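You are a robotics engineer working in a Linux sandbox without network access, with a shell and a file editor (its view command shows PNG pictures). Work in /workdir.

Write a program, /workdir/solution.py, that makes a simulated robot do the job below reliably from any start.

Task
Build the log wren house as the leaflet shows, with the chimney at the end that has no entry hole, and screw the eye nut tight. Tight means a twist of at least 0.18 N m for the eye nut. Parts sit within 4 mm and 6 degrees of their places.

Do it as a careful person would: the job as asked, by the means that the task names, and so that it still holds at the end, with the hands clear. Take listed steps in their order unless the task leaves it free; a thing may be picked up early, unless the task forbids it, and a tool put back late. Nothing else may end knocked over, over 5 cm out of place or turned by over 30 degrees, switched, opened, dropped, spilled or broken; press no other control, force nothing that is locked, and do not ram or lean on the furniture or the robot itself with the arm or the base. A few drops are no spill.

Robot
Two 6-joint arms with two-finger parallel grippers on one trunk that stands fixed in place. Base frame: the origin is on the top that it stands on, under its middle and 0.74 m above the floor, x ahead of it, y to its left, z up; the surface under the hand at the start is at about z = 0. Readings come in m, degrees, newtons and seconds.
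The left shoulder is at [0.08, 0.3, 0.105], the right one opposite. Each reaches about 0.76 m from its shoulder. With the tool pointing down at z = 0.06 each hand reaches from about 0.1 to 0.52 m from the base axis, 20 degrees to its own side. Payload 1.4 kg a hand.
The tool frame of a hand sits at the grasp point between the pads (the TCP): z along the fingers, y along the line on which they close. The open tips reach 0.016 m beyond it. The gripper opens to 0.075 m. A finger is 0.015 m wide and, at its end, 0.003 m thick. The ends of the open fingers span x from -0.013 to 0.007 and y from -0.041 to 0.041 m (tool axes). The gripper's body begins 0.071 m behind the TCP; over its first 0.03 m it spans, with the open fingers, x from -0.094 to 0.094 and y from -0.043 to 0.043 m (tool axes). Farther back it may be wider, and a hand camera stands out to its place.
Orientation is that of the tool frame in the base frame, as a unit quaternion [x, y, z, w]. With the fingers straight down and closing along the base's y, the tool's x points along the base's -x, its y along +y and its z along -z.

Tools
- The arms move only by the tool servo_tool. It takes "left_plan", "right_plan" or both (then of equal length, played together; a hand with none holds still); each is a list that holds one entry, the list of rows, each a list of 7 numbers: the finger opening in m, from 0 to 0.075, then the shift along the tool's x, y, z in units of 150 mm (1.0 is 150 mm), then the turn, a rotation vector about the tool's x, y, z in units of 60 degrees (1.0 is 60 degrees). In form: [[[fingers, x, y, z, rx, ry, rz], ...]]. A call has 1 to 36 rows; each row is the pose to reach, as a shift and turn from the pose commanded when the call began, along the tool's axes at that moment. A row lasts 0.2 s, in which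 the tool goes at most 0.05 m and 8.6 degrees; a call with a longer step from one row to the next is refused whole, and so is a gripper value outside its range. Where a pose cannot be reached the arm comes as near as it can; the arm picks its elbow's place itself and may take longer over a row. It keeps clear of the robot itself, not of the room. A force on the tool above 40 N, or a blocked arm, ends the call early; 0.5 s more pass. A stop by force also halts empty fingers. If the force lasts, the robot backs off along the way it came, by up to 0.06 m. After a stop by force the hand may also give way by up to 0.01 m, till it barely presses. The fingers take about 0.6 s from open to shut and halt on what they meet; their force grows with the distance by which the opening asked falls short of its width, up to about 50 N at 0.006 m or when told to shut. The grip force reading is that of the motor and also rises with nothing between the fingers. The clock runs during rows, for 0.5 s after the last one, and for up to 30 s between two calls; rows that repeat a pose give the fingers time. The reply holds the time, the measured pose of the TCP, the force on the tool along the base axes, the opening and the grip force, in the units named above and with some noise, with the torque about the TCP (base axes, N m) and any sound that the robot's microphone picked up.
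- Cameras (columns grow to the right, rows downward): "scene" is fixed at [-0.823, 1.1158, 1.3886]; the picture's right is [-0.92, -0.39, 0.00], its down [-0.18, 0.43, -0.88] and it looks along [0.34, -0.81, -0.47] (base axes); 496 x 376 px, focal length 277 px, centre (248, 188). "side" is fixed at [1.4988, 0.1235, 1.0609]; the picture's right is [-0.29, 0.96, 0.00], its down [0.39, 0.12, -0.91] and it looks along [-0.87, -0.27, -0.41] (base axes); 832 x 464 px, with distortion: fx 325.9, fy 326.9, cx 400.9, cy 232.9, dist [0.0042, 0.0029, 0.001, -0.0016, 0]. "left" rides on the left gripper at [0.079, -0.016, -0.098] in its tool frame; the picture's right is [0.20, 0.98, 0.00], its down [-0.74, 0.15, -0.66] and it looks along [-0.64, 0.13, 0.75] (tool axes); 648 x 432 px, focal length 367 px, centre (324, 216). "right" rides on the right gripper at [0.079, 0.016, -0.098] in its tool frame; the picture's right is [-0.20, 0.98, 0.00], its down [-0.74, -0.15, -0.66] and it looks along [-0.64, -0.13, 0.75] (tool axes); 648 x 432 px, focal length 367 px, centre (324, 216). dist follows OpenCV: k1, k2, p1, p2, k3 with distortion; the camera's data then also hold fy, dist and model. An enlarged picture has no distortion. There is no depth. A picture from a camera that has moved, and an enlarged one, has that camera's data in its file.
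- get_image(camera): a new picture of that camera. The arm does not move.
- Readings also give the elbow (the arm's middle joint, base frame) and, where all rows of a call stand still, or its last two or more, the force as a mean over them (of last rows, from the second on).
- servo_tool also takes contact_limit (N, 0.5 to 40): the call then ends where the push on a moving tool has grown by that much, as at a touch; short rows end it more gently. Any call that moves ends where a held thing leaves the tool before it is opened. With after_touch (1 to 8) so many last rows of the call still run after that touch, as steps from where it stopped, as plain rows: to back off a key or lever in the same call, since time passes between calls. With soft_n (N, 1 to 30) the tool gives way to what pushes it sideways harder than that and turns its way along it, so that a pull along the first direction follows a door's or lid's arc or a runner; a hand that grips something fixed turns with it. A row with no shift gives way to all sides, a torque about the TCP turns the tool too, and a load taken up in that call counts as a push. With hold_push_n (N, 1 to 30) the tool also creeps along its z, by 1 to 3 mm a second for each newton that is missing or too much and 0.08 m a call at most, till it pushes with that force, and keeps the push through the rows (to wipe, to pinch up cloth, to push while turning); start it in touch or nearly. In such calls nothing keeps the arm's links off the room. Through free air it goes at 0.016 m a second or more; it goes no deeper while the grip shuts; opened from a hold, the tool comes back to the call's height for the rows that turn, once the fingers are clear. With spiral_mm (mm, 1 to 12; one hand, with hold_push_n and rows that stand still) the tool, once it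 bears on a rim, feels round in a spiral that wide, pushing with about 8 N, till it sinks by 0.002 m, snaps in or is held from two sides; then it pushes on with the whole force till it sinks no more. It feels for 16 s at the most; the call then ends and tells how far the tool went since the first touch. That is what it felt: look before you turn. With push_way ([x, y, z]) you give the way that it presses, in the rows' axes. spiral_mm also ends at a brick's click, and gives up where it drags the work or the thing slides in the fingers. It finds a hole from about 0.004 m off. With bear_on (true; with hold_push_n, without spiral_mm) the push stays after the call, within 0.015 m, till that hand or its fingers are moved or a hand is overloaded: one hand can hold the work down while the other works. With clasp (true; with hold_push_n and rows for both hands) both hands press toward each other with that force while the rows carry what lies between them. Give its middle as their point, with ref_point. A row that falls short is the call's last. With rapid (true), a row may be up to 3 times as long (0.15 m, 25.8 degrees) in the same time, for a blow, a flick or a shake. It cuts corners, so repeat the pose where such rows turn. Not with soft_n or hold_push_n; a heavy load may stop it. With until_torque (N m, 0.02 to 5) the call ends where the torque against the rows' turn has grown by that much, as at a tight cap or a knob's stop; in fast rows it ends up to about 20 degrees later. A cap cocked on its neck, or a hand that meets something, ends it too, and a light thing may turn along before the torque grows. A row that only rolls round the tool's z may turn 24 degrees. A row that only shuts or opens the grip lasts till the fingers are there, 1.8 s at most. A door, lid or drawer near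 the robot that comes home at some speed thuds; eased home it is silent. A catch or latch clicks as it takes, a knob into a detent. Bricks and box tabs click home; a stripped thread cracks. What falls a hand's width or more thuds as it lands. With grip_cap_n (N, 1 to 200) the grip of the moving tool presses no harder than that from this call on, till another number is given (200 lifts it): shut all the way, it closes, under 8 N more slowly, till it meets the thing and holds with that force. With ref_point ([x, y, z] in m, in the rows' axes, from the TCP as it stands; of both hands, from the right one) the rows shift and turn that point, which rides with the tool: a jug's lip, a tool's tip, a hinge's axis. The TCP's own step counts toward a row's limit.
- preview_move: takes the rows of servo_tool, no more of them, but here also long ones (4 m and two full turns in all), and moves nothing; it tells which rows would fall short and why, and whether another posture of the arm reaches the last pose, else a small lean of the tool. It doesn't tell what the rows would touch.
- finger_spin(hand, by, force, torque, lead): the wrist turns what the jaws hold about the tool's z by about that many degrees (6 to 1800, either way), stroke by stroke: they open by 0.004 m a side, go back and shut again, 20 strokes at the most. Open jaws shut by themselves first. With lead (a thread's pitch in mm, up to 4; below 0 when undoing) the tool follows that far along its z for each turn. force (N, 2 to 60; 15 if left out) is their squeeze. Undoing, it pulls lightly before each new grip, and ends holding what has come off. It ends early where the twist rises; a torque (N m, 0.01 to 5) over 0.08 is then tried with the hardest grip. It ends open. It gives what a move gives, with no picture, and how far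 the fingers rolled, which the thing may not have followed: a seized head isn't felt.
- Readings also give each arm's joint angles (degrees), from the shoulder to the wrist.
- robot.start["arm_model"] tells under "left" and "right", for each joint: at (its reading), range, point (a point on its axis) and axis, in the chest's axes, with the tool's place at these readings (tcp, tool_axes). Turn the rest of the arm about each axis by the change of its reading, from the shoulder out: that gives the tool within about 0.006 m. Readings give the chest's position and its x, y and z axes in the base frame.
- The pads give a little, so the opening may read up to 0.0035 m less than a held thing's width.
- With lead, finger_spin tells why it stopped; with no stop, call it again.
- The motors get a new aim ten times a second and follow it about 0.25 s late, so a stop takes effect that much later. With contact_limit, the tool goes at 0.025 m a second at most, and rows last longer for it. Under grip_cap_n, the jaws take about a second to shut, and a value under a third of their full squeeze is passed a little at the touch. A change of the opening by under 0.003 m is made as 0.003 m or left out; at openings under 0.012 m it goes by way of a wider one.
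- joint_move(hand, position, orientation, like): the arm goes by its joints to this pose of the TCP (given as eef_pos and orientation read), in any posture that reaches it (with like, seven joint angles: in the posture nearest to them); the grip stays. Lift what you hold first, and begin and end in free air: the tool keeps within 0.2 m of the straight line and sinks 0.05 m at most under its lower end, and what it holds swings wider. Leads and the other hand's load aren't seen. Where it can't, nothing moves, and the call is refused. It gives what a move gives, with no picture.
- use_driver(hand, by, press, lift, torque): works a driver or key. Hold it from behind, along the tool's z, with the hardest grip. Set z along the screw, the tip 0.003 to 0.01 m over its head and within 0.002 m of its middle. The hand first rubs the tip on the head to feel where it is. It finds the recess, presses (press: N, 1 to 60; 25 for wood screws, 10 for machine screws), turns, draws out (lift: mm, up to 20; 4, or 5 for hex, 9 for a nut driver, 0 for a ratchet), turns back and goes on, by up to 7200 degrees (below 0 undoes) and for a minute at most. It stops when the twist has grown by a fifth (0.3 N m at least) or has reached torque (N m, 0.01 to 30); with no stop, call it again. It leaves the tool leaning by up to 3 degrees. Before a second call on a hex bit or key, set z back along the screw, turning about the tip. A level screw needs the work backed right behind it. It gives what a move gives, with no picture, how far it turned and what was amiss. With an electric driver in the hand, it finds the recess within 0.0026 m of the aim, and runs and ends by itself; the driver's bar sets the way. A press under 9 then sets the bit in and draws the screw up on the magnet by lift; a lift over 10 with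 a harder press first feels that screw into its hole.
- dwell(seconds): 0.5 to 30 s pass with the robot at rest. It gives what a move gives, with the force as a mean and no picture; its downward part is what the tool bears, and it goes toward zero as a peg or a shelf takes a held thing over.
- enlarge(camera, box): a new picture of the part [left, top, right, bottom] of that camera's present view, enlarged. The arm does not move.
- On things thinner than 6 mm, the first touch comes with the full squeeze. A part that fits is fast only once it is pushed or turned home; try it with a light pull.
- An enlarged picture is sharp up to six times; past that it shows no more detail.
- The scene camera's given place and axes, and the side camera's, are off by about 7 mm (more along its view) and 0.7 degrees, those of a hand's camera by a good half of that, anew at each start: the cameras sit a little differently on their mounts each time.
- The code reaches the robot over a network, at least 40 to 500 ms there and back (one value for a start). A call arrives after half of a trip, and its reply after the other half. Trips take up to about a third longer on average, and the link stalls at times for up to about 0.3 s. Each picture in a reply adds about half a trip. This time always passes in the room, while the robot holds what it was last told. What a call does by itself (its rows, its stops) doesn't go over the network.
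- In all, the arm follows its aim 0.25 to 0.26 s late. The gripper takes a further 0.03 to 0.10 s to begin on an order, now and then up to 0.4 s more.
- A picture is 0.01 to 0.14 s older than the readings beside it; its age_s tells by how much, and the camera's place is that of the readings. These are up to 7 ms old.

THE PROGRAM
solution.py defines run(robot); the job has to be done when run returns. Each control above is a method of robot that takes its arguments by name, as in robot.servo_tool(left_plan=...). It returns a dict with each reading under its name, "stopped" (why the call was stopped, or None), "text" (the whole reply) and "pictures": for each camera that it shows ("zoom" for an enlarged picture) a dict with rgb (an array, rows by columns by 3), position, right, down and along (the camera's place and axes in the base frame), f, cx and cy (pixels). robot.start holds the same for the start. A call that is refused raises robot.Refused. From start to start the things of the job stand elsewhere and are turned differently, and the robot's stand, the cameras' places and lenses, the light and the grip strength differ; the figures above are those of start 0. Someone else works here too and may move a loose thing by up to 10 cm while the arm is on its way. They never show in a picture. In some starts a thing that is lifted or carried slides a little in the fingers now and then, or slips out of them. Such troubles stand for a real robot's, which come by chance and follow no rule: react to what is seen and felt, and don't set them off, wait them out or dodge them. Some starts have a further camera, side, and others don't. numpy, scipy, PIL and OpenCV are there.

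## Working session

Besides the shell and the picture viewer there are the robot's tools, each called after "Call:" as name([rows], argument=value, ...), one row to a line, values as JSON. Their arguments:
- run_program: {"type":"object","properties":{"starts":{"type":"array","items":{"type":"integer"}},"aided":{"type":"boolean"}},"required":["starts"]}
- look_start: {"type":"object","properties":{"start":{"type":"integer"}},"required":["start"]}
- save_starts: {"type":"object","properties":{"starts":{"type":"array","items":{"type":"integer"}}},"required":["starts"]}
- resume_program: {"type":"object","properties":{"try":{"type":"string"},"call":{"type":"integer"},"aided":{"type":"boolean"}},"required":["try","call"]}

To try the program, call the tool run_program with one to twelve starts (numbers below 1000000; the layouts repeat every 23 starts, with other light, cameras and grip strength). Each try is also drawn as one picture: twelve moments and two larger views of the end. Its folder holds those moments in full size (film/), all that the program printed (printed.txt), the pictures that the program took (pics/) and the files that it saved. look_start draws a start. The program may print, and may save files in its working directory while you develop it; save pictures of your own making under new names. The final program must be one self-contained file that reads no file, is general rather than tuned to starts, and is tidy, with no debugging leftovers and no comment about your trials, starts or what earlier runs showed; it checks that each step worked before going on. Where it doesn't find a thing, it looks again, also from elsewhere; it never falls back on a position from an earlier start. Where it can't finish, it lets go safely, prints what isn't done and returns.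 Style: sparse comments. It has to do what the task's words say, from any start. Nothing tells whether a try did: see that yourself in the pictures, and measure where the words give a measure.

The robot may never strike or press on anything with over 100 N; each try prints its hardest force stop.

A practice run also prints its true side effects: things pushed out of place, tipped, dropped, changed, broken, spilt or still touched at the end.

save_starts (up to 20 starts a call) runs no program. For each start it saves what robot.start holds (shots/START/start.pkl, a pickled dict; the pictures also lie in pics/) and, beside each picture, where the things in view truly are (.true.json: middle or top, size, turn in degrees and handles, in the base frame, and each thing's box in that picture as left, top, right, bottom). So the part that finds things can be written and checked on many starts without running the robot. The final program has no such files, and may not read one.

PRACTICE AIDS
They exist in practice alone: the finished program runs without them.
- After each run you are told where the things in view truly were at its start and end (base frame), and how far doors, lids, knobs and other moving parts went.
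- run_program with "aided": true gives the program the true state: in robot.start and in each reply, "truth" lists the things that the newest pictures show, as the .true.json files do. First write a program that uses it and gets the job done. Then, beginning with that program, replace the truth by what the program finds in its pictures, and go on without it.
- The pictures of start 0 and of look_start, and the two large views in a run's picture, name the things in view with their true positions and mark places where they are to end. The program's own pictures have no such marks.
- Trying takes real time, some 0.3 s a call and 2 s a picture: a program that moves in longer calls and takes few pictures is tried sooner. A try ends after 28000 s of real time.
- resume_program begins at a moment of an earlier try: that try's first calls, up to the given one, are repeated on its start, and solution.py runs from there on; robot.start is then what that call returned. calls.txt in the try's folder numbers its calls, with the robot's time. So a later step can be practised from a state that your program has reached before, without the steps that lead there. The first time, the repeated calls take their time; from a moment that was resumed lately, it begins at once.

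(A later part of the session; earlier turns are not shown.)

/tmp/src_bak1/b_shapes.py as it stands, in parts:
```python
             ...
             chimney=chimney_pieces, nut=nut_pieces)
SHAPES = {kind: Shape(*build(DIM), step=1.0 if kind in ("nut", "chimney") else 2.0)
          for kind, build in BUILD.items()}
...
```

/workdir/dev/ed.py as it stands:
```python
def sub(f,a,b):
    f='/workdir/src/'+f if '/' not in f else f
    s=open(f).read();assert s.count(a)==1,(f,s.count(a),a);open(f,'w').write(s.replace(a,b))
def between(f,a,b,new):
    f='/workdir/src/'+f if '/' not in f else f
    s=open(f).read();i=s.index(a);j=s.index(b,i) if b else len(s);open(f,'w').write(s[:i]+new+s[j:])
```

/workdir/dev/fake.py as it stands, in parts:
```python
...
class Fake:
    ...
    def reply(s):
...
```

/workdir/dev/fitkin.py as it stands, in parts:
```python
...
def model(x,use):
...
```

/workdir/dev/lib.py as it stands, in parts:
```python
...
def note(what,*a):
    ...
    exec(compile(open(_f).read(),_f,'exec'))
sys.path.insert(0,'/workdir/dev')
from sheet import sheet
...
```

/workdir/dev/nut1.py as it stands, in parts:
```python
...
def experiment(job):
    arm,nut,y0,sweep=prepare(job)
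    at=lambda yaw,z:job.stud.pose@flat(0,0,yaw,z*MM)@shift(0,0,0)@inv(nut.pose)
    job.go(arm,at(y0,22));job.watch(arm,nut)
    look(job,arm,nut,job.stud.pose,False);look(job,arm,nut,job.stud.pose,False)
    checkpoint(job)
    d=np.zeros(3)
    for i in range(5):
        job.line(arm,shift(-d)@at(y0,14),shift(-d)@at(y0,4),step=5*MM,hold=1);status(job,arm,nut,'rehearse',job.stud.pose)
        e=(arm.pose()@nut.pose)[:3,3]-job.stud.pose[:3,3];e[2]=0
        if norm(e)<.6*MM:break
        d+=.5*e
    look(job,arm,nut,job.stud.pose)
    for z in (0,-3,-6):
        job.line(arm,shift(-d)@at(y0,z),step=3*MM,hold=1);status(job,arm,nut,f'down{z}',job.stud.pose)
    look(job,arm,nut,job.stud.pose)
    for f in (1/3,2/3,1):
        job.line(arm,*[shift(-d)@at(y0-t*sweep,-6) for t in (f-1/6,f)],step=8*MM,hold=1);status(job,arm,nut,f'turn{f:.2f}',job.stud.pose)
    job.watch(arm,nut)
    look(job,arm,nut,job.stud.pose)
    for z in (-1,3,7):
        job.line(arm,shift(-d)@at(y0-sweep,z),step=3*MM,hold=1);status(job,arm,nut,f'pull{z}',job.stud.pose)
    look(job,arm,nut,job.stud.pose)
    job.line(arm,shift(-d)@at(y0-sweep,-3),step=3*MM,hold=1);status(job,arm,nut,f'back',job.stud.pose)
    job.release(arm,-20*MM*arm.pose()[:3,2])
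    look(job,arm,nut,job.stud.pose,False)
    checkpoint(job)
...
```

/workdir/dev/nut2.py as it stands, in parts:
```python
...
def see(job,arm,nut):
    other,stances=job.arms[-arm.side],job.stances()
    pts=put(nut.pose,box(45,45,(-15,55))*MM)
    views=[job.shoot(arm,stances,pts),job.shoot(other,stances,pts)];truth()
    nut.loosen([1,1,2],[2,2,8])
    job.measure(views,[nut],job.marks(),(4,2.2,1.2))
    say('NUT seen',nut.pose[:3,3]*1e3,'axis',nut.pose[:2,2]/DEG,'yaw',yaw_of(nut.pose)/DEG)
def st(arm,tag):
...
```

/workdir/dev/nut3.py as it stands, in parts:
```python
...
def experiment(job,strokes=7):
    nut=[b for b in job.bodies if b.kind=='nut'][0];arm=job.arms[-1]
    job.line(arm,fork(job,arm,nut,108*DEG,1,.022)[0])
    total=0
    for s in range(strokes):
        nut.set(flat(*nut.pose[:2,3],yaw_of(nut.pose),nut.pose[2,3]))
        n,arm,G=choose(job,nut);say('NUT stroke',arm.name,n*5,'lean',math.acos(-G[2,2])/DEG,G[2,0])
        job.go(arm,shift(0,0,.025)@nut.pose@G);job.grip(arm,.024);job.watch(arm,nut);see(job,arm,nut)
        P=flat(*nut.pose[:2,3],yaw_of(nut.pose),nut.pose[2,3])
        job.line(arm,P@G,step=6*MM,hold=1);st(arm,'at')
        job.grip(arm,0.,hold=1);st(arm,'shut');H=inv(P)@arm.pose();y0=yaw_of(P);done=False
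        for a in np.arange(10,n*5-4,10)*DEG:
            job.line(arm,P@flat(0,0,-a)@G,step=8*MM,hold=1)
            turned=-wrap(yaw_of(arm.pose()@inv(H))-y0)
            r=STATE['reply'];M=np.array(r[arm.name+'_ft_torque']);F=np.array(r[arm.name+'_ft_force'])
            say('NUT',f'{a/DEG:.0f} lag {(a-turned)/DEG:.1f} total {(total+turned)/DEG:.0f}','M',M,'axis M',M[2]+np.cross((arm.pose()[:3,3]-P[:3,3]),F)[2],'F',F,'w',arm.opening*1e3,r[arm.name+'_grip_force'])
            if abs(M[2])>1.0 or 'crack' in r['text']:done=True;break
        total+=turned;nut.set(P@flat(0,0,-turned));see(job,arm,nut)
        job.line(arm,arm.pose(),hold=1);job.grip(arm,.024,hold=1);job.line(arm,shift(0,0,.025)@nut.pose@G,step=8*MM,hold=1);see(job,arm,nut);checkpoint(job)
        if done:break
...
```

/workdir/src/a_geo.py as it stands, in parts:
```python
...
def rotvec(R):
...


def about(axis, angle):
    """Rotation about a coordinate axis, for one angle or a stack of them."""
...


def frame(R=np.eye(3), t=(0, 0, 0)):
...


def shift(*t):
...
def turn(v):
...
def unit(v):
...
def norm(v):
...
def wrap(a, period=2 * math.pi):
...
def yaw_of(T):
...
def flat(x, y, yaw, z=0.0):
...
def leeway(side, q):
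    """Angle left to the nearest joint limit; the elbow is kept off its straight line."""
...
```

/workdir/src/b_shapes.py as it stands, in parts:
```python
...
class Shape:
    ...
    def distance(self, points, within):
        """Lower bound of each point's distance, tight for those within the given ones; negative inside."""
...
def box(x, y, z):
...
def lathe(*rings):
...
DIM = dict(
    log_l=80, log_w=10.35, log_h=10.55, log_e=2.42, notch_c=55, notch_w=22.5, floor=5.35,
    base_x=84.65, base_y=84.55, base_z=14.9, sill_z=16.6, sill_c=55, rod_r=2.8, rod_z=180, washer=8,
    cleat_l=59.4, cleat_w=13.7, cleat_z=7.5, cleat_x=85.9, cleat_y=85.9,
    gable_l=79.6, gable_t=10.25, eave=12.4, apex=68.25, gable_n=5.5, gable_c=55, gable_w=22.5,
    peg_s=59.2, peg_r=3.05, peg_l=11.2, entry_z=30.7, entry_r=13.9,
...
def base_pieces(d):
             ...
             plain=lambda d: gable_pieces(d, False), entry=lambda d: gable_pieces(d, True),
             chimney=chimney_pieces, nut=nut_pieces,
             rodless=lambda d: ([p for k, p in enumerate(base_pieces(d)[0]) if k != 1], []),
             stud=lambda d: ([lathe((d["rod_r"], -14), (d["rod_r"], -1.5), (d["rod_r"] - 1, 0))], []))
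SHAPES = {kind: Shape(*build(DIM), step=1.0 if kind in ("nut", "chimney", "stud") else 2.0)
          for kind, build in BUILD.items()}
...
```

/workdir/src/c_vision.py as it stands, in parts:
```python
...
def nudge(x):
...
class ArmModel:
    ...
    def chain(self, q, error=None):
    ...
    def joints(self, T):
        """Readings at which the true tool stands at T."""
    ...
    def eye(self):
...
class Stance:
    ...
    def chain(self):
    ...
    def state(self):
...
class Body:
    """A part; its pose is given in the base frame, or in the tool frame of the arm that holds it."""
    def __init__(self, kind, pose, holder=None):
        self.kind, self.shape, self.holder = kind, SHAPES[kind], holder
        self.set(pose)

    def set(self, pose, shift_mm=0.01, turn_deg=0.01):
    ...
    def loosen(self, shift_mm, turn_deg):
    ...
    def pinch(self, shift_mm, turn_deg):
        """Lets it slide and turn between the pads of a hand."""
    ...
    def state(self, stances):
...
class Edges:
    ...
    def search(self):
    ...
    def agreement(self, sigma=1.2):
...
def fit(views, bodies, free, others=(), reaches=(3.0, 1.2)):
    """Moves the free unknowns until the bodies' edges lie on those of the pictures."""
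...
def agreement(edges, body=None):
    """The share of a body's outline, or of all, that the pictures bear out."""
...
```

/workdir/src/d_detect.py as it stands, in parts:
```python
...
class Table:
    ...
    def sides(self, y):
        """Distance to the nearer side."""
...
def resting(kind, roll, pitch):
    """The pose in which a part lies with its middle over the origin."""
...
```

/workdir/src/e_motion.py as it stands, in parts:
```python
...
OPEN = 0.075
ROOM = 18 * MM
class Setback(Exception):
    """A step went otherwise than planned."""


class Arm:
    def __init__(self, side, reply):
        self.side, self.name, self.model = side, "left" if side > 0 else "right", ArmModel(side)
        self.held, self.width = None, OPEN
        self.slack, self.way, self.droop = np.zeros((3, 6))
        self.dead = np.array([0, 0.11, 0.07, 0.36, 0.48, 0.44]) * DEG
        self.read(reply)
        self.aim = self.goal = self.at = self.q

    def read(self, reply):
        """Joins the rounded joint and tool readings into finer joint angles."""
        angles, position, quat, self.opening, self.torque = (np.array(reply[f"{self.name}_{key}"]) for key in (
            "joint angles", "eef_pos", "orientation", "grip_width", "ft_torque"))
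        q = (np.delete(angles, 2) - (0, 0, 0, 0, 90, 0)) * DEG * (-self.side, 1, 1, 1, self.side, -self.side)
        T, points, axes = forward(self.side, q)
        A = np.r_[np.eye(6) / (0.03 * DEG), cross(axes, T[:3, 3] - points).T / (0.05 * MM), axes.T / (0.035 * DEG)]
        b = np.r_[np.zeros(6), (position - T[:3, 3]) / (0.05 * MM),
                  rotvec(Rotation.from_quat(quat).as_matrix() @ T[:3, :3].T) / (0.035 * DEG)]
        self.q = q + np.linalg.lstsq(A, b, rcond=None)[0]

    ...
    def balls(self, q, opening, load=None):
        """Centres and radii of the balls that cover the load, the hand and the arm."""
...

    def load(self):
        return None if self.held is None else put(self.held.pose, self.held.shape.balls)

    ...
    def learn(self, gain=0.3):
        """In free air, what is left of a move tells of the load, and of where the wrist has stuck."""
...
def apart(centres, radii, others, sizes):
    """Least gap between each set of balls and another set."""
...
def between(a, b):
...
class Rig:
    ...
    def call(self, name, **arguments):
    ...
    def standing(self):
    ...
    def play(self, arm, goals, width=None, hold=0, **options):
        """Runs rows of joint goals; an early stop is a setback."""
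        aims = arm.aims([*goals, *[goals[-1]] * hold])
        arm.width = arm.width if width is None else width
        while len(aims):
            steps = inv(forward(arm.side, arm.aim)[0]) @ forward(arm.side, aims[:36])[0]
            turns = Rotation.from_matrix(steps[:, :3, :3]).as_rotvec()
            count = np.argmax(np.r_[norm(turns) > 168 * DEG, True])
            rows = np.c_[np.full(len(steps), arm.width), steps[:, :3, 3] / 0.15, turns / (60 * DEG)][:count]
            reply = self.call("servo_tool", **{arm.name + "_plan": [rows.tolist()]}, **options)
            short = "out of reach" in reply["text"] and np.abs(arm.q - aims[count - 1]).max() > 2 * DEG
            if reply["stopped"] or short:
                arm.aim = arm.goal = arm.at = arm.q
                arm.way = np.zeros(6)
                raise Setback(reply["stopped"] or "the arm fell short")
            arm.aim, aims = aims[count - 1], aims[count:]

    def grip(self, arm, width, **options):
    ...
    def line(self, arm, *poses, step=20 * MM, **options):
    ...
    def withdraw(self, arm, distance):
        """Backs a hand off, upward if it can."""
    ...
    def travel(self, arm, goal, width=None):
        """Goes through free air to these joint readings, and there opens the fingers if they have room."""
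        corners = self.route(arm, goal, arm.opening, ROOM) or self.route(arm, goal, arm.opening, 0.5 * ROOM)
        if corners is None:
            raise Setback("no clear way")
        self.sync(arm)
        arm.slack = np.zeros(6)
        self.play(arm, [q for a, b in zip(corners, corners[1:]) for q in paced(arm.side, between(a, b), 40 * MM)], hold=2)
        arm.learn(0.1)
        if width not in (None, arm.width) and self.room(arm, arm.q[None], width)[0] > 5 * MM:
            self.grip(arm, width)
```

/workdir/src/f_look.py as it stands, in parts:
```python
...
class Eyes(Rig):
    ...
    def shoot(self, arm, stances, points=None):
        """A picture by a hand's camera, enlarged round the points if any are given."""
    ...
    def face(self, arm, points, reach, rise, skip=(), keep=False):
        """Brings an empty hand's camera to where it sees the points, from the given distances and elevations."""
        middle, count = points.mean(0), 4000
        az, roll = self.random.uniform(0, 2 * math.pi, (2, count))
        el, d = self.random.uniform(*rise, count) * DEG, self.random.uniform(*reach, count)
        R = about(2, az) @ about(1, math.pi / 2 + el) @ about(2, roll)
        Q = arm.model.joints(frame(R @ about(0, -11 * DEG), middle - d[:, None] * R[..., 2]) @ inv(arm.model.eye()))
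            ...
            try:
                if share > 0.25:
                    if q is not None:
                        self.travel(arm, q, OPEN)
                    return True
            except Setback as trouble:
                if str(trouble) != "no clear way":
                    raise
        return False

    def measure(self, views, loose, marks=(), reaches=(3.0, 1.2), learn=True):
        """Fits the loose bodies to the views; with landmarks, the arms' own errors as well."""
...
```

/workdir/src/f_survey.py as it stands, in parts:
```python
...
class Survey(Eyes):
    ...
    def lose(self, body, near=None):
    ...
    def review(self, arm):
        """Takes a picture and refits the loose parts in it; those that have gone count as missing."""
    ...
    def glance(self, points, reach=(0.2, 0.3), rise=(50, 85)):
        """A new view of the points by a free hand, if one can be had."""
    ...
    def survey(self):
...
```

```bash
cd /workdir; mkdir -p snap; cp -r src snap/old032; git -C /workdir status >/dev/null 2>&1 || true
cat > src/g_task.py <<'E'
# ---------------------------------------------------------------- grasps

def pinches(width, points, leans, turns=(0, 180), rolls=(0,), sides=(0,), depth=7, best=0, extra=0, spare=16):
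    """Grasps of a part (mm, degrees) from some of its sides; one that comes in rolled rights the part as it shuts."""
    for point, side, yaw, lean, roll in itertools.product(points, sides, turns, leans, rolls):
        G = frame(DOWN @ about(1, lean * DEG)) @ shift(-MM, 0, (depth - 14) * MM)
        at = shift(np.array(point) * MM) @ turn(EX * side * DEG) @ flat(0, 0, yaw * DEG)
        cost = extra + abs(lean) / 30 + abs(roll) / 5 + abs(point[0] * math.cos(yaw * DEG) + best) / 30
        openings = np.minimum((width + spare + np.array([0, 0.7 * abs(roll)])) * MM, OPEN)
        yield at @ G, at @ turn(EX * roll * DEG) @ G, cost, width * MM, *openings


def wedge_pinches():
    """A gable that lies on its face is taken between its foot and a slope."""
    for end, side in itertools.product((1, -1), (90, -90)):
        yaw = 90 - end * 90 - end * side / 90 * 17.5
        yield from pinches(50.6, [(26 * end, 0, 22.5)], WIDE, [yaw], ROLLS, [side], depth=4, extra=3)


class Hold:
    """How deep a kind of part sits in its place, from how high it is lowered, and its grasps.

    Only those of the first group serve to fit it; the others are for moving it about."""

    def __init__(self, engage, rise, fitting, *others):
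        self.engage, self.rise, fitting = engage * MM, rise * MM, list(fitting)
        columns = map(np.array, zip(*itertools.chain(fitting, *others)))
        self.grasps, self.reaches, self.costs, self.widths, self.releases, self.openings = columns
        self.unfit = np.where(np.arange(len(self.costs)) < len(fitting), 0, np.inf)
        self.rolled = np.where(np.abs(self.grasps - self.reaches).max((1, 2)) < 1e-9, 0, np.inf)


def along(xs, y=0, z=0):
    return [(s * x, y, z) for x in xs for s in ((1, -1) if x else (1,))]


LIFT = 45 * MM
STEEP, WIDE, FOUR, ROLLS = range(-30, 31, 10), range(-42, 43, 7), (0, 90, 180, 270), (0, 8, -8, 16, -16, 24, -24)
LEVEL = [s * lean for s in (1, -1) for lean in range(83, 133, 7)]
GABLE_HOLD = Hold(5.5, 34, pinches(20.5, [(0, 0, 50), *along([16], z=44)], WIDE, rolls=ROLLS), wedge_pinches())
HOLDS = dict(
    log=Hold(5.4, 28, pinches(20.7, along([0, 12, 26]), STEEP, best=12),
             pinches(21, along([0, 30, 73]), WIDE[::2], rolls=(0, 15, -15), sides=(0, 45, -45, 90, -90), depth=5, extra=2)),
    plain=GABLE_HOLD, entry=GABLE_HOLD,
    roof=Hold(11, 26, pinches(13.5, along([0, 18], z=16), STEEP),
              pinches(13.5, along([0, 30], z=16), WIDE, rolls=ROLLS[:5], extra=3),
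              *[pinches(5.6, along([0, 70], 45 * s, 2.8), range(-60, 61, 15), sides=[-90 * s], extra=3) for s in (1, -1)]),
    ridge=Hold(22, 42, pinches(41.2, along([0, 15, 35, 60], z=12), WIDE),
               pinches(9.7, [(58, 0, 27)], WIDE, FOUR, depth=4, extra=7),
               pinches(41.2, along([0, 35, 70], z=7), WIDE, rolls=ROLLS[:5], sides=(0, 180), extra=3),
               *[pinches(19.1, along([0, 35], 15 * s, 9.5), WIDE, rolls=ROLLS[:5], sides=[-90 * s], extra=3) for s in (1, -1)]),
    chimney=Hold(12, 28, pinches(24.3, [(0, 0, 22)], WIDE, FOUR),
                 pinches(24.3, [(0, 0, 22)], [49, 56, -49, -56] + LEVEL, FOUR, depth=5, extra=1),
                 pinches(24.3, [(0, 0, 7)], LEVEL, FOUR, depth=3, extra=3)),
    nut=Hold(4.4, 25, pinches(21, [(0, 0, 3)], (-83, -88), (90, 270), depth=3.5, spare=28),
             pinches(21, [(0, 0, 4.5)], [-69, -76, 69, 76] + LEVEL, (90, 270), depth=4),
             pinches(33, [(0, 0, 26.45)], WIDE[::2], (60, 90, 120, 240, 270, 300), sides=(90, -90), depth=2.5, extra=6),
             pinches(6.2, [(0, 0, 38)], WIDE, depth=5, extra=4)))


# ---------------------------------------------------------------- choosing how to move a part

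class Planner(Survey):
    doubt = 0.0

    def rate(self, arm, body, tools, rise, opening, care=1):
        """Cost of having the tool at these poses and risen from them; infinite where the arm or the room forbids."""
        Q = arm.model.joints(tools), arm.model.joints(shift(rise) @ tools)
        free = np.minimum(leeway(arm.side, Q[0]), leeway(arm.side, Q[1]))
        cost, i = np.full(len(free), np.inf), np.flatnonzero(free > 1.5 * DEG)
        if len(i):
            room = np.minimum(*[self.room(arm, q[i], opening, skip=[body], alone=True) for q in Q])
            strain = 1.5 * np.exp(-free[i] / (5 * DEG)) + 0.15 * np.abs(Q[0][i, 5]) + 2 * np.maximum(0, 55 * DEG - Q[0][i, 2])
            cost[i] = np.where(room > 0.5 * MM, care * strain + 3 * np.exp(-np.abs(room) / (2.5 * MM)), np.inf)
        return cost

    def taking(self, arm, body, pose, further):
        """Cost of each grasp for taking a part up from a pose, added to its further cost."""
        hold = HOLDS[body.kind]
        cost = further + hold.costs + self.random.random(len(hold.costs)) * self.doubt
        for opening in np.unique(hold.openings[np.isfinite(cost)]):
            i = (hold.openings == opening) & np.isfinite(cost)
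            cost[i] += self.rate(arm, body, pose @ hold.reaches[i], LIFT * EZ, opening)
        return cost

    def setting(self, arm, body, pose, rise, further, care=1):
        """Cost of each grasp for setting a part down at a pose, added to its further cost."""
        hold = HOLDS[body.kind]
        cost = further + np.zeros(len(hold.costs))
        for opening in np.unique(hold.releases[np.isfinite(cost)]):
            i = (hold.releases == opening) & np.isfinite(cost)
            grasps, each = np.unique(hold.grasps[i], axis=0, return_inverse=True)
            cost[i] += self.rate(arm, body, pose @ grasps, rise, opening, care)[each.ravel()]
        return cost

    def elbow_room(self, body, poses):
        """How far a part at these poses stays from where the house will stand; a small one needs more."""
        points = put(inv(self.base.pose) @ poses, body.shape.balls[::2])
        return SHAPES["site"].distance(points, 0.1).min(-1) - (43 * MM if body.shape.radius < 0.05 else 0)

    def spots(self, body, count, lying=None):
        """Poses in which a part can lie on a free patch of the table."""
        x, y, yaw = self.random.uniform((0.12, -0.34, -math.pi), (0.52, 0.34, math.pi), (40 * count, 3)).T
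        poses = flat(x, y, yaw) @ resting(body.kind, *(lying or RESTS[body.kind][0]))
        points = put(poses, body.shape.balls[::2])
        room = np.minimum(self.table.sides(points[..., 1]).min(1) - 0.03, self.elbow_room(body, poses))
        for other in self.standing() + self.fixtures:
            if other is not body:
                room = np.minimum(room, other.shape.distance(put(inv(other.pose), points), 0.04).min(1))
        order = np.argsort(-np.minimum(room, 0.035), kind="stable")[:count]
        return poses[order[room[order] > 12 * MM]]

    def meeting(self, giver, body, start, end, count=30000):
        """The best way for a hand to pass a part to the other one: its cost, both grasps and the part's pose."""
        hold, taker, back = HOLDS[body.kind], self.arms[-giver.side], shift(0, 0, -LIFT)
        if not (np.isfinite(start).any() and np.isfinite(end).any()):
            return np.inf, None, None, None
        g, k = (self.random.choice(len(c), count, p=unit(np.exp(-c / 5)) ** 2) for c in (start, end))
        poses = frame(Rotation.from_quat(self.random.normal(size=(count, 4))).as_matrix(),
                      self.random.uniform((0.2, -0.2, 0.12), (0.46, 0.2, 0.3), (count, 3)))
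        Q = np.array([arm.model.joints(poses @ hold.grasps[i] @ T) for arm, i in ((giver, g), (taker, k))
                      for T in (np.eye(4), back)])
        free = np.minimum(leeway(giver.side, Q[:2]), leeway(taker.side, Q[2:])).min(0)
        cost, best = start[g] + end[k] + 3 * np.exp(-free / (8 * DEG)), (np.inf, None, None, None)
        for i in np.flatnonzero(free > 5 * DEG)[:500]:
            if cost[i] < best[0]:
                wide = hold.releases[g[i]], hold.openings[k[i]]
                (a, ra), (b, rb) = giver.balls(Q[:2, i], wide[0]), taker.balls(Q[2:, i], wide[1])
                clear = min(apart(a, ra, b[0], rb).min(), apart(b, rb, a[0], ra).min())
                total = cost[i] + 6 * math.exp(-abs(clear) / (8 * MM))
                if clear > 5 * MM and total < best[0] and all(
                        self.room(arm, q, w, put(inv(hold.grasps[j]), body.shape.balls), [body], True).min() > 1.5 * ROOM
                        for arm, q, w, j in ((giver, Q[:2, i], wide[0], g[i]), (taker, Q[2:, i], wide[1], k[i]))):
                    best = total, g[i], k[i], poses[i]
        return best

    def plan(self, parts, aims, aside=False):
        """The best part, arm and grasp, the other hand's grasp and meeting place if need be, and where to take it.

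        That is one of the aims, or a spot from which they are easier to get to."""
        hold, arms, plans = HOLDS[parts[0].kind], list(self.arms.values()), [(np.inf,)]
        goals = {arm: [(aim, self.setting(arm, parts[0], aim(), hold.rise * aim()[:3, 2], hold.unfit, 2)) for aim in aims]
                 for arm in arms}
        ends = {arm: np.min([cost for _, cost in goals[arm]], axis=0) if aims else hold.unfit for arm in arms}

        def cheapest(options, k):
            return min(options, key=lambda option: option[1][k])[0]

        for body, arm in itertools.product([] if aside else parts, arms):
            cost = self.taking(arm, body, body.pose, ends[arm])
            plans.append((cost.min(), body, arm, cost.argmin(), None, cheapest(goals[arm], cost.argmin())))
        for body in parts if min(p[0] for p in plans) > 9 else ():
            starts = {arm: self.taking(arm, body, body.pose, 0) for arm in arms}
            onward = {arm: [] if aside else list(goals[arm]) for arm in arms}
            for spot in self.spots(body, 60) if np.isfinite(list(starts.values())).any() else ():
                later = min(self.taking(arm, body, spot, end).min() for arm, end in ends.items())
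                for arm, start in starts.items() if later < np.inf else ():
                    cost = 0.5 * self.setting(arm, body, spot, LIFT * EZ, np.where(start < np.inf, 0, hold.unfit)) + later + 2
                    onward[arm].append((spot, cost + 4))
                    cost = cost + 0.5 * start
                    plans.append((cost.min(), body, arm, cost.argmin(), None, spot))
            for giver, taker in (arms, arms[::-1]) if min(p[0] for p in plans) > 18 else ():
                end = np.min([cost for _, cost in onward[taker]] + [hold.unfit + np.inf], axis=0) + hold.costs + hold.rolled
                cost, g, k, pose = self.meeting(giver, body, starts[giver], end)
                if cost < np.inf:
                    plans.append((0.5 * cost + 12, body, giver, g, (k, pose), cheapest(onward[taker], k)))
        best = min(plans, key=lambda p: p[0])
        note("log", "cost", best[0])
        if best[0] == np.inf:
            raise Setback(f"no grasp takes the {parts[0].kind} to its place")
        return best[1:]


# ---------------------------------------------------------------- handling parts

class Hands(Planner):
    def park(self, arm):
        self.travel(arm, arm.model.joints(frame(DOWN, (0.27, 0.36 * arm.side, 0.14))))

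    def go(self, arm, T, width=None):
        """Travels to a pose; the other arm makes way if it has to."""
        goal = arm.model.joints(T)
        if leeway(arm.side, goal) < -4 * DEG:
            raise Setback("a pose is out of reach")
        room, alone = (self.room(arm, goal[None], OPEN, arm.load(), alone=alone)[0] for alone in (False, True))
        if room < min(alone, 2 * ROOM):
            self.park(self.arms[-arm.side])
        try:
            self.travel(arm, goal, width)
        except NoWay:
            self.park(self.arms[-arm.side])
            self.travel(arm, goal, width)

    def clasp(self, arm, body, k, pose, way):
        """Comes in along a way and shuts the fingers on a part; gives its pose in the hand, or None on a miss."""
        hold = HOLDS[body.kind]
        tool = pose @ hold.reaches[k]
        self.grip(arm, hold.openings[k])
        self.line(arm, shift(8 * MM * way) @ tool, step=15 * MM, hold=1)
        arm.learn()
        self.line(arm, tool, step=4 * MM, hold=1)
        held = inv(arm.pose()) @ tool @ inv(hold.grasps[k])
        self.grip(arm, 0.0, hold=1)
        note("log", "grip", body.kind, arm.opening * 1e3, (held - inv(hold.grasps[k]))[:3, 3] * 1e3)
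        if abs(arm.opening + MM - hold.widths[k]) < 4 * MM + 0.05 * hold.widths[k]:
            return held
        self.grip(arm, hold.openings[k])
        self.line(arm, shift(LIFT * way) @ tool, step=12 * MM, hold=1)
        return None

    def regard(self, arm):
        """Finds how a part has come to sit in the hand."""
        body, view, tries = arm.held, self.shoot(arm, self.stances()), []
        for attempt in range(12):
            slide = self.random.normal(size=6) * (6 * MM, 0, 3 * MM, 0, 12 * DEG, 0) * min(attempt, 1)
            guess = Body(body.kind, nudge(slide) @ body.pose, arm.side)
            guess.pinch(3, 4)
            others = [b for b in self.bodies if b is not body]
            tries.append((agreement(fit([view], [guess], [guess.var], others, (6, 2.5, 1.2))), guess.pose))
            if tries[-1][0] > 0.6:
                break
        score, pose = max(tries, key=lambda t: t[0])
        body.set(pose if score > 0.4 else body.pose)
        note("measure", self, [view], [body], [], {body: score})

    def pick(self, arm, body, k):
        self.go(arm, shift(LIFT * EZ) @ body.pose @ HOLDS[body.kind].reaches[k], OPEN)
        before = body.pose
        if self.review(arm)[1].get(body, 0) < 0.45 or gap(before, body.pose)[0] > 9 * MM:
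            self.lose(body)
            raise Setback("a part is not where it was")
        held = self.clasp(arm, body, k, body.pose, EZ)
        if held is None:
            self.lose(body)
            raise Setback("the grip missed")
        arm.take(body, k, held)
        self.line(arm, shift(LIFT * EZ) @ arm.pose(arm.goal), step=15 * MM, hold=1)
        arm.learn(0.1)
        self.regard(arm)

    def hand_over(self, giver, k, pose):
        body, taker, back = giver.held, self.arms[-giver.side], shift(0, 0, -LIFT)
        hold = HOLDS[body.kind]
        self.go(giver, pose @ hold.grasps[giver.grasp])
        self.regard(giver)
        hover = taker.model.joints(giver.pose() @ body.pose @ hold.grasps[k] @ back)
        if leeway(taker.side, hover) < 0:
            raise Setback("the hands cannot meet")
        self.travel(taker, hover, OPEN)
        body.loosen(4, 2.5)
        if self.measure([self.shoot(taker, self.stances())], [body], reaches=(9, 5, 2.5, 1.2))[body] < 0.45:
            raise Setback("the other hand does not see the part")
        held = self.clasp(taker, body, k, giver.pose() @ body.pose, -taker.pose()[:3, 2])
        if held is None:
            raise Setback("the other hand missed the part")
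        giver.held = None
        taker.take(body, k, held)
        self.grip(giver, hold.releases[giver.grasp], hold=2)
        self.line(giver, giver.pose(giver.goal) @ back, step=10 * MM, hold=1)
        self.park(giver)
        self.regard(taker)

    def release(self, arm, rise):
        body, pose = arm.held, arm.pose()
        arm.let_go()
        self.line(arm, pose, width=HOLDS[body.kind].releases[arm.grasp], hold=3)
        self.line(arm, shift(rise) @ pose, step=12 * MM, hold=2)
        arm.learn(0.1)

    def set_down(self, arm, spot):
        body = arm.held
        self.go(arm, shift(LIFT * EZ) @ spot @ inv(body.pose))
        self.review(arm)
        self.regard(arm)
        self.line(arm, *[shift(0, 0, z * MM) @ spot @ inv(body.pose) for z in (8, -3)], step=8 * MM, hold=1)
        self.release(arm, LIFT * EZ)
        body.set(spot)
        self.review(arm)

    def unload(self, arm):
        """Lays a held part on the table in whatever way its grasp allows."""
        body = arm.held
        only = np.where(np.arange(len(HOLDS[body.kind].costs)) == arm.grasp, 0, np.inf)
        for roll, pitch in RESTS[body.kind]:
            spots = [T for s in (1, -1) for T in self.spots(body, 30, (s * roll, pitch))]
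            costs = [self.setting(arm, body, T, LIFT * EZ, only).min() for T in spots]
            if np.isfinite(costs).any():
                return self.set_down(arm, spots[np.argmin(costs + self.random.random(len(costs)) * self.doubt)])
        raise Setback(f"there is no room to lay the {body.kind} down")

    def recover(self):
        """Gets both hands empty and clear of things after a setback."""
        for arm in self.arms.values():
            if arm.held is not None and arm.slipped:
                body = arm.held
                arm.let_go()
                self.lose(body)
            if arm.held is None and arm.width < 0.02:
                self.grip(arm, max(float(arm.opening) + 16 * MM, 0.036), hold=2)
        for arm in sorted(self.arms.values(), key=lambda a: a.held is not None):
            if self.room(arm, arm.q[None], arm.opening, arm.load())[0] < ROOM:
                self.withdraw(arm, 30 * MM)
        for arm in self.arms.values():
            if arm.held is not None:
                self.regard(arm)
                self.unload(arm)
E
cat > src/h_house.py <<'E'
# ---------------------------------------------------------------- building

COURSE, NUT_ON_ROD = 11.48 * MM, 175.6 * MM
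STEPS = ["the walls"] * 12 + ["the gables"] * 2 + ["the roof boards"] * 2 + ["the ridge", "the chimney", "the eye nut"]


class Builder(Hands):
    def marks(self):
        """The house so far, each part free to have shifted within its play."""
        for body in self.built:
            body.loosen([0.5, 0.5, 0.15], [0.6 if body.kind in ("plain", "entry") else 0.15, 0.15, 0.3])
        self.base.loosen([0.5, 0.5, 0.01], [0.01, 0.01, 0.2])
        return [self.cleats, self.base, *self.built]

    def inspect(self, arm, body, touching=False):
        """Where both cameras show a part to be among those of the house, and how sure that is."""
        other, stances = self.arms[-arm.side], self.stances(0.35 if touching else 0.1)
        points = put(body.state(stances)[0], body.shape.balls)
        views = [self.shoot(arm, stances), self.shoot(other, stances, np.r_[points, points - 25 * MM * EZ])]
        score = self.measure(views, [body], self.marks(), (4, 2.2, 1.2), learn=not touching)[body]
        return body.state(stances)[0], score

    def watch(self, arm, body, keep=True):
        """Has the other hand's camera look at a part from the side."""
        points = put(body.state(self.stances())[0], body.shape.balls)
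        near = 0.16 + 0.7 * body.shape.radius
        return any(self.face(self.arms[-arm.side], points, (near, near + more), rise, [body], keep)
                   for more, rise in ((0.1, (12, 40)), (0.2, (0, 60))))

    def lower(self, arm, target):
        """Rehearses the way down until it ends right over the place, then presses on; tells if the hand sank."""
        body = arm.held
        engage = HOLDS[body.kind].engage

        def tool(height):
            return target @ shift(*-self.drift, height) @ inv(body.pose)

        def error():
            return (inv(target) @ arm.pose() @ body.pose)[:3, 3]

        for _ in range(3):
            self.line(arm, tool(engage + 12 * MM), tool(engage + 2 * MM), step=5 * MM, hold=1)
            miss = error()[:2]
            note("log", "  rehearse", error() * 1e3, rotvec(inv(target) @ arm.pose() @ body.pose) / DEG, (arm.q - arm.goal) / DEG, self.drift * 1e3)
            if np.abs(miss).max() < 0.8 * MM:
                break
            self.rehearsals = min(self.rehearsals + 1, 3)
            self.drift = self.drift + miss / (self.rehearsals + 0.5)
        self.line(arm, tool(engage - 10 * MM), step=4 * MM, hold=1)
        note("log", "  peck", error() * 1e3, rotvec(inv(target) @ arm.pose() @ body.pose) / DEG, (arm.q - arm.goal) / DEG)
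        if error()[2] > engage - (2.5 if engage < 6 * MM else 5) * MM:
            return False
        if engage > 6 * MM:
            self.line(arm, tool(-5 * MM), step=4 * MM, hold=1)
            note("log", "  down", error() * 1e3)
        return True

    def sits(self, body, T, target, allowance=0.0):
        """Whether both ends of a part at T are in their place; the limit eases a little after setbacks."""
        ends = np.outer((1, -1), EX) * min(0.055, body.shape.high[0]) * (body.kind != "nut")
        miss = put(inv(target) @ T, ends) - ends
        angle = math.acos(min(T[:3, 2] @ target[:3, 2], 1)) if body.kind == "nut" else gap(T, target)[1]
        note("log", "  misfit", miss.ravel() * 1e3, rotvec(inv(target) @ T) / DEG)
        worst = max(np.abs(miss * (1.3, 1.3, 1.5)).max() / MM, 0.7 * angle / DEG)
        return worst < 3.3 + allowance + min(0.3 * self.doubt, 1.5)

    def place(self, arm, aim):
        body, target = arm.held, aim()
        rise = HOLDS[body.kind].rise * target[:3, 2]
        self.go(arm, shift(rise) @ target @ inv(body.pose))
        self.drift, self.rehearsals = np.zeros(2), 0
        for attempt in range(12):
            if attempt % 4 == 0:
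                self.watch(arm, body, keep=not attempt)
            body.pinch(2.5, 3)
            if self.inspect(arm, body)[1] < 0.5:
                self.regard(arm)
                body.pinch(2.5, 3)
                self.inspect(arm, body)
            offset = min(max(attempt - 2, 0) * 0.3, 1.5) * MM * about(2, 2.4 * attempt)[0]
            if self.lower(arm, aim() @ shift(offset)):
                body.pinch(2, 3)
                if self.sits(body, self.inspect(arm, body, touching=True)[0], aim(), 0.3):
                    break
            hover = shift(0.8 * rise) @ aim() @ inv(body.pose)
            self.line(arm, shift(0.8 * rise) @ arm.pose(), hover, step=8 * MM, hold=2)
            arm.learn(0.1)
        else:
            self.shaken = True
            raise Setback(f"the {body.kind} would not go in")
        body.askew = True
        self.release(arm, rise)
        for look in range(3):
            body.set(aim(), 1.5, 1.5)
            T, score = self.inspect(arm, body)
            note("log", "PLACED", body.kind, attempt, score, body.pose[:3, 3] * 1e3)
            if self.sits(body, T, aim()) and score > 0.4:
                return self.accept(body, aim)
            self.watch(arm, body, keep=False)
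        if score < 0.5:
            self.lose(body)
        raise Setback(f"the {body.kind} does not sit")

    def accept(self, body, aim):
        body.askew, body.aim, self.doubt = False, aim, 0.0
        self.built.append(body)

    def wall(self, course, sign, flip):
        """Place of a log or gable: by the plan, drawn toward the notches of the logs below."""
        spot = (sign * 0.055, 0, math.pi / 2 + flip) if course % 2 else (0, sign * 0.055, flip)
        T = self.base.pose @ flat(*spot, DIM["sill_z"] * MM + min(course, 6) * COURSE)
        if course == 1:
            return T
        notches = np.array([put(inv(T) @ b.pose, (s * 0.055, 0, 0)) for s in (1, -1)
                            for b in self.built[2 * course - 4:2 * course - 2]])
        a, b = (notches[norm(notches[:, :2] - (s * 0.055, 0)).argmin()] for s in (1, -1))
        return T @ flat(*(0.7 * (a + b)[:2] / 2), 0.7 * (a - b)[1] / 0.11)

    def slope(self, sign, flip):
        """Place of a roof board, on the gables' pegs."""
        pitch = math.atan2(DIM["apex"] - DIM["eave"], DIM["gable_l"])
        feet = [put(turn(EY * s * pitch), EX * s * DIM["peg_s"] * MM) + EZ * DIM["apex"] * MM for s in (1, -1)]
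        gables = sorted(self.built[12:14], key=lambda b: b.pose[0, 3])
        near, far = (max(put(b.pose, feet), key=lambda p: sign * p[1]) for b in gables)
        heading = math.atan2((far - near)[1], (far - near)[0])
        return flat(*((near + far) / 2)[:2], heading, (near + far)[2] / 2) @ turn(-EX * sign * pitch) @ flat(0, 0, flip)

    def crest(self):
        near, far = sorted((put(b.pose, EZ * DIM["apex"] * MM) for b in self.built[12:14]), key=lambda p: p[0])
        heading = math.atan2((far - near)[1], (far - near)[0])
        return flat(*self.base.pose[:2, 3], heading, (near + far)[2] / 2 + (9.1 - DIM["ridge_v"]) * MM)

    def flue(self, yaw):
        return self.built[16].pose @ flat(DIM["stub_x"] * MM, 0, yaw, DIM["ridge_h"] * MM)

    def rod(self, yaw):
        return self.base.pose @ flat(0, 0, yaw, NUT_ON_ROD)

    def vacancies(self, n):
        """What the leaflet asks for after n parts: kinds of part, each with a function that gives its place."""
        flips = (0, math.pi)
        if n < 14:
            wanted = [("log" if n < 12 else "plain" if s > 0 else "entry", partial(self.wall, n // 2 + 1, s, f))
                      for s in (1, -1) for f in flips]
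        elif n < 16:
            wanted = [("roof", partial(self.slope, s, f)) for s in (1, -1) for f in flips]
        elif n == 16:
            wanted = [("ridge", self.crest)]
        elif n == 17:
            wanted = [("chimney", partial(self.flue, yaw * DEG)) for yaw in FOUR]
        else:
            wanted = [("nut", partial(self.rod, yaw * DEG)) for yaw in range(0, 360, 15)]
        return [(kind, aim) for kind, aim in wanted if all(gap(aim(), b.pose)[0] > 9 * MM for b in self.built[-1:])]

    def audit(self):
        """Looks the house over from both sides; what has come out of place is taken off the list of built parts."""
        points, views = put(self.built[-1].pose, self.built[-1].shape.balls), []
        points = np.r_[points, 2 * self.base.pose[:3, 3] * (1, 1, 0) + points * (-1, -1, 1)]
        for _ in range(2):
            views += self.glance(points, (0.24, 0.34), (25, 60), views)
        top = self.built[-4:]
        for body in top:
            body.loosen(2, 2)
        edges = fit(views, top, [b.var for b in top], [b for b in self.bodies if b not in top], (5, 2.5, 1.2)) if views else []
        note("measure", self, views, top, [], {b: agreement(edges, b) for b in top})
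        gone = [b for b in top if agreement(edges, b) < 0.35 and sum(e.count for e in edges if e.body is b) > 80]
        moved = [b for b in top if b.kind != "nut" and not self.sits(b, b.pose, b.aim(), 2.0)]
        if gone or moved:
            first = min(map(self.built.index, gone + moved))
            for body in self.built[first:]:
                body.askew = True
            del self.built[first:]
        for body in gone:
            self.lose(body)
        self.shaken = False

    def move(self, parts, aims, aside=False):
        body, arm, k, meeting, goal = self.plan(parts, aims, aside)
        note("plan", self, body, arm, k, goal, meeting)
        self.pick(arm, body, k)
        if meeting is not None:
            self.hand_over(arm, *meeting)
            arm = self.arms[-arm.side]
        if callable(goal):
            self.place(arm, goal)
        else:
            self.set_down(arm, goal)

    def advance(self):
        """Takes one more part to its place, or a step nearer to it."""
        if self.shaken and self.built:
            self.audit()
        if self.missing:
            self.search(self.lead)
        wanted, loose = self.vacancies(len(self.built)), self.loose()
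        astray = sorted((b for b in loose if b.askew), key=lambda b: put(b.pose, b.shape.middle)[2])
        for body, (kind, aim) in itertools.product(astray, wanted):
            if body.kind == kind and self.sits(body, body.pose, aim()):
                return self.accept(body, aim)
        if astray:
            aims = [aim for kind, aim in wanted if kind == astray[-1].kind and len(astray) == 1]
            return self.move(astray[-1:], aims, aside=not aims)
        cramped = [b for b in loose if b.kind == "nut" and self.elbow_room(b, b.pose) < 8 * MM]
        if cramped and len(self.built) in (6, 8, 10) and not self.doubt:
            return self.move(cramped, [aim for _, aim in self.vacancies(18)], aside=True)
        kinds = [kind for kind, _ in wanted if any(b.kind == kind for b in loose)]
        if not kinds:
            raise Setback(f"no {wanted[0][0]} is to be found")
        kind = kinds[int(self.doubt) % 2 * -1]
        self.move([b for b in loose if b.kind == kind], [aim for w, aim in wanted if w == kind])


# ---------------------------------------------------------------- the eye nut

EYE_TOP, FORK_END = 39.9 * MM, 108 * DEG
TIGHT, TIGHT_READING = 0.33, 0.45
EYE_GRASPS = Hold(0, 25, pinches(6.2, [(0, 0, DIM["ring_z"])], (-60, -50, -40, 40, 50, 60), depth=3, spare=18))


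class Job(Builder):
    tight = False

    def play_left(self, nut):
        """The gap between the nut and the ridge."""
        return nut.pose[2, 3] - put(self.built[16].pose, EZ * DIM["ridge_h"] * MM)[2]

    def sight_nut(self, arm, nut, sure=True):
        """Finds the nut's height and heading; it tries other headings where the expected one fits badly."""
        stances, others, tries = self.stances(0.2), [b for b in self.bodies if b is not nut], []
        view = self.shoot(arm, stances, put(nut.pose, box(70, 70, (-20, 55)) * MM))
        for yaw in np.array([0, 20, -20, 40, -40, 60, -60, 80, -80]) * DEG:
            guess = Body("nut", nut.pose @ flat(0, 0, yaw))
            guess.loosen([1.5, 1.5, 1], [0.5, 0.5, 10])
            tries.append((agreement(fit([view], [guess], [guess.var], others, (4, 2.2, 1.2))), guess.pose))
            if sure and tries[-1][0] > 0.65:
                break
        score, pose = max(tries, key=lambda t: t[0])
        nut.set(flat(*pose[:2, 3], yaw_of(pose), pose[2, 3]))
        note("measure", self, [view], [nut], [], {nut: score})
        note("log", "NUT seen", nut.pose[:3, 3] * 1e3, yaw_of(nut.pose) / DEG, "gap", self.play_left(nut) * 1e3, len(tries))
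        if score < 0.4:
            self.shaken = True
            raise Setback("the nut is not seen on its rod")

    def fork(self, arm, nut, rolls, lift=0.0):
        """Tool poses astride the top of the eye, leaning outward no more than the wrist needs."""
        top = shift(nut.pose[:3, 3] + (EYE_TOP + lift) * EZ) @ flat(0, 0, self.bearing(arm, nut))
        T = top @ frame(about(1, -np.arange(0, 36, 0.25) * DEG) @ DOWN) @ flat(0, 0, np.reshape(rolls, (-1, 1)))
        T = T @ shift(3 * MM, 0, -3 * MM)
        return T[np.arange(len(T)), (leeway(arm.side, arm.model.joints(T)) > 2 * DEG).argmax(1)]

    def bearing(self, arm, nut):
        return math.atan2(nut.pose[1, 3] - 0.3 * arm.side, nut.pose[0, 3] - 0.06)

    def run_down(self, nut):
        """Twirls the nut down its thread between half-open fingers until it resists."""
        arm, hover = self.arms[1 if nut.pose[1, 3] > 0 else -1], 22 * MM

        def aligned():
            return wrap(self.bearing(arm, nut) - yaw_of(nut.pose) + FORK_END - math.pi / 2, math.pi) - FORK_END + math.pi / 2

        def sweep(a, b):
            rolls = np.linspace(a, b, int(abs(b - a) / (6.5 * DEG)) + 2)
            self.play(arm, arm.joints(self.fork(arm, nut, rolls)), hold=1)

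        self.park(self.arms[-arm.side])
        roll = aligned()
        self.go(arm, self.fork(arm, nut, roll, hover)[0], 0.046)
        self.sight_nut(arm, nut, sure=False)
        self.line(arm, self.fork(arm, nut, roll)[0], step=8 * MM, hold=1)
        resists = False
        for _ in range(20):
            sweep(roll, aligned())
            self.grip(arm, 0.012, hold=2)
            for start, roll in itertools.pairwise(np.linspace(aligned(), FORK_END, 3)):
                sweep(start, roll)
                resists = arm.squeeze > 4.5
                note("log", "NUT fork", roll / DEG, arm.squeeze, arm.torque)
                if resists:
                    break
            nut.set(flat(*nut.pose[:2, 3], self.bearing(arm, nut) - roll + 15 * DEG, nut.pose[2, 3] - 0.4 * MM))
            self.grip(arm, 0.046, hold=1)
            self.sight_nut(arm, nut)
            if resists:
                break
        self.line(arm, self.fork(arm, nut, roll, hover)[0], step=8 * MM, hold=1)

    def wrench(self, nut):
        """One stroke with a firm grip on the eye; tells if the twist came up to tight."""
        up, steps, choices = shift(EYE_GRASPS.rise * EZ), flat(0, 0, np.arange(10, -150, -10) * DEG), []
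        for arm, (G, cost) in itertools.product(self.arms.values(), zip(EYE_GRASPS.grasps, EYE_GRASPS.costs)):
            free = np.isfinite(self.rate(arm, nut, nut.pose @ steps @ G, up[:3, 3], EYE_GRASPS.openings[0]))
            count = np.argmin(np.r_[free, False])
            choices.append((count - cost / 2 - self.random.random() * self.doubt, count, arm, G))
        _, count, arm, G = max(choices, key=lambda c: c[0])
        if count < 4:
            raise Setback("the eye nut is out of reach")
        self.park(self.arms[-arm.side])
        self.go(arm, up @ nut.pose @ steps[0] @ G, EYE_GRASPS.openings[0])
        self.sight_nut(arm, nut, sure=False)
        self.line(arm, up @ nut.pose @ steps[0] @ G, up @ nut.pose @ G, step=8 * MM, hold=1)
        wanted = max(arm.torque[2] + TIGHT, TIGHT_READING)
        note("log", "NUT idle", arm.name, count, arm.torque)
        self.line(arm, nut.pose @ G, step=6 * MM, hold=1)
        self.grip(arm, 0.0, hold=1)
        gripped, tight = 3.5 * MM < arm.opening < 8 * MM, False
        start, held = nut.pose, inv(arm.pose()) @ nut.pose
        for step in steps[2:count] if gripped else ():
            self.line(arm, start @ step @ G, step=8 * MM, hold=1)
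            nut.set(flat(*start[:2, 3], yaw_of(arm.pose() @ held), start[2, 3]))
            twist = arm.torque[2]
            note("log", "NUT turn", yaw_of(step) / DEG, yaw_of(inv(start) @ nut.pose) / DEG, arm.torque, arm.opening * 1e3)
            if twist > wanted - 0.03:
                self.call("dwell", seconds=0.5)
                tight = (twist + arm.torque[2]) / 2 > wanted
                note("log", "NUT dwell", arm.torque)
                if tight:
                    break
        self.line(arm, nut.pose @ flat(0, 0, DEG) @ G, step=8 * MM, hold=1)
        self.grip(arm, EYE_GRASPS.openings[0], hold=1)
        self.line(arm, up @ nut.pose @ G, step=8 * MM, hold=1)
        self.sight_nut(arm, nut)
        return tight

    def screw(self):
        nut = self.built[-1]
        if self.play_left(nut) > 1.5 * MM:
            self.run_down(nut)
        for _ in range(8):
            if self.wrench(nut):
                self.tight = self.play_left(nut) < 2 * MM
                break
        if not self.tight:
            raise Setback("the eye nut does not come tight")

    def work(self):
        """Goes on to the end, starting afresh after each setback until too many come in a row."""
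        while not self.tight:
            try:
                if self.doubt:
                    self.recover()
                if self.base is None:
                    self.survey()
                elif len(self.built) < len(STEPS) or self.shaken:
                    self.advance()
                else:
                    self.screw()
                note("checkpoint", self)
            except (Setback, self.robot.Refused) as trouble:
                note("log", "SETBACK", trouble)
                self.doubt, self.setbacks = self.doubt + 1, self.setbacks + 1
                if self.doubt > 10 or self.setbacks > 45:
                    raise

    def finish(self):
        """Lets go of what is held and takes both hands away from the house."""
        for step in (self.recover, *[partial(self.park, arm) for arm in self.arms.values()] * 2):
            try:
                step()
            except (Setback, self.robot.Refused) as trouble:
                print("While clearing the hands:", trouble)


def run(robot):
    job = Job(robot)
    try:
        job.work()
    except (Setback, robot.Refused) as trouble:
        print("Stopped:", trouble)
    job.finish()
    undone = [*dict.fromkeys(STEPS[len(job.built):]), *([] if job.tight else ["tightening the eye nut"])]
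    print("Not done: " + ", ".join(undone) if undone else "The house is built and the eye nut is tight.")
E
python - <<'E'
import sys;sys.path.insert(0,'/workdir/dev')
from ed import *
sub('b_shapes.py','''             chimney=chimney_pieces, nut=nut_pieces,
             rodless=lambda d: ([p for k, p in enumerate(base_pieces(d)[0]) if k != 1], []),
             stud=lambda d: ([lathe((d["rod_r"], -14), (d["rod_r"], -1.5), (d["rod_r"] - 1, 0))], []))''','''             chimney=chimney_pieces, nut=nut_pieces, site=lambda d: ([box(186, 194, (-10, 170))], []))''')
sub('b_shapes.py','("nut", "chimney", "stud")','("nut", "chimney")')
sub('c_vision.py','''        self.kind, self.shape, self.holder = kind, SHAPES[kind], holder
        self.set(pose)''','''        self.kind, self.shape, self.holder = kind, SHAPES[kind], holder
        self.askew, self.aim = False, None
        self.set(pose)''')
sub('e_motion.py','''    """A step went otherwise than planned."""
''','''    """A step went otherwise than planned."""


class NoWay(Setback):
    """No clear way was found; nothing has moved."""
''')
sub('e_motion.py','raise Setback("no clear way")','raise NoWay("no clear way")')
sub('e_motion.py','self.held, self.width = None, OPEN','self.held, self.grasp, self.slipped, self.width = None, None, False, OPEN')
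sub('e_motion.py','''        angles, position, quat, self.opening, self.torque = (np.array(reply[f"{self.name}_{key}"]) for key in (
            "joint angles", "eef_pos", "orientation", "grip_width", "ft_torque"))''','''        angles, position, quat, self.opening, self.squeeze, self.torque = (
            np.array(reply[f"{self.name}_{key}"])
            for key in ("joint angles", "eef_pos", "orientation", "grip_width", "grip_force", "ft_torque"))''')
sub('e_motion.py','''    def load(self):
''','''    def take(self, body, grasp, pose):
        self.held, self.grasp, self.slipped, body.holder, body.askew = body, grasp, False, self.side, False
        body.set(pose)

    def let_go(self):
        self.held.set(self.pose() @ self.held.pose)
        self.held.holder = None
        self.held = None

    def load(self):
''')
sub('e_motion.py','''            if reply["stopped"] or short:
                arm.aim = arm.goal = arm.at = arm.q
                arm.way = np.zeros(6)
                raise Setback(reply["stopped"] or "the arm fell short")
''','''            for hand in self.arms.values():
                hand.slipped = hand.held is not None and (hand.opening < 2.5 * MM or "left the tool" in reply["text"])
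            slipped = any(hand.slipped for hand in self.arms.values())
            if reply["stopped"] or short or slipped:
                arm.aim = arm.goal = arm.at = arm.q
                arm.way = np.zeros(6)
                raise Setback("a part slipped out" if slipped else reply["stopped"] or "the arm fell short")
''')
between('f_look.py','''            try:
                if share > 0.25:''','''        return False
''','''            try:
                if share > 0.25:
                    if q is not None:
                        self.travel(arm, q, OPEN)
                    return True
            except NoWay:
                pass
''')
E
python -c "import sys;print(sys.version)"
```

```text
3.13.15 (main, Aug  5 2026, 12:25:43) [GCC 15.3.0]
```

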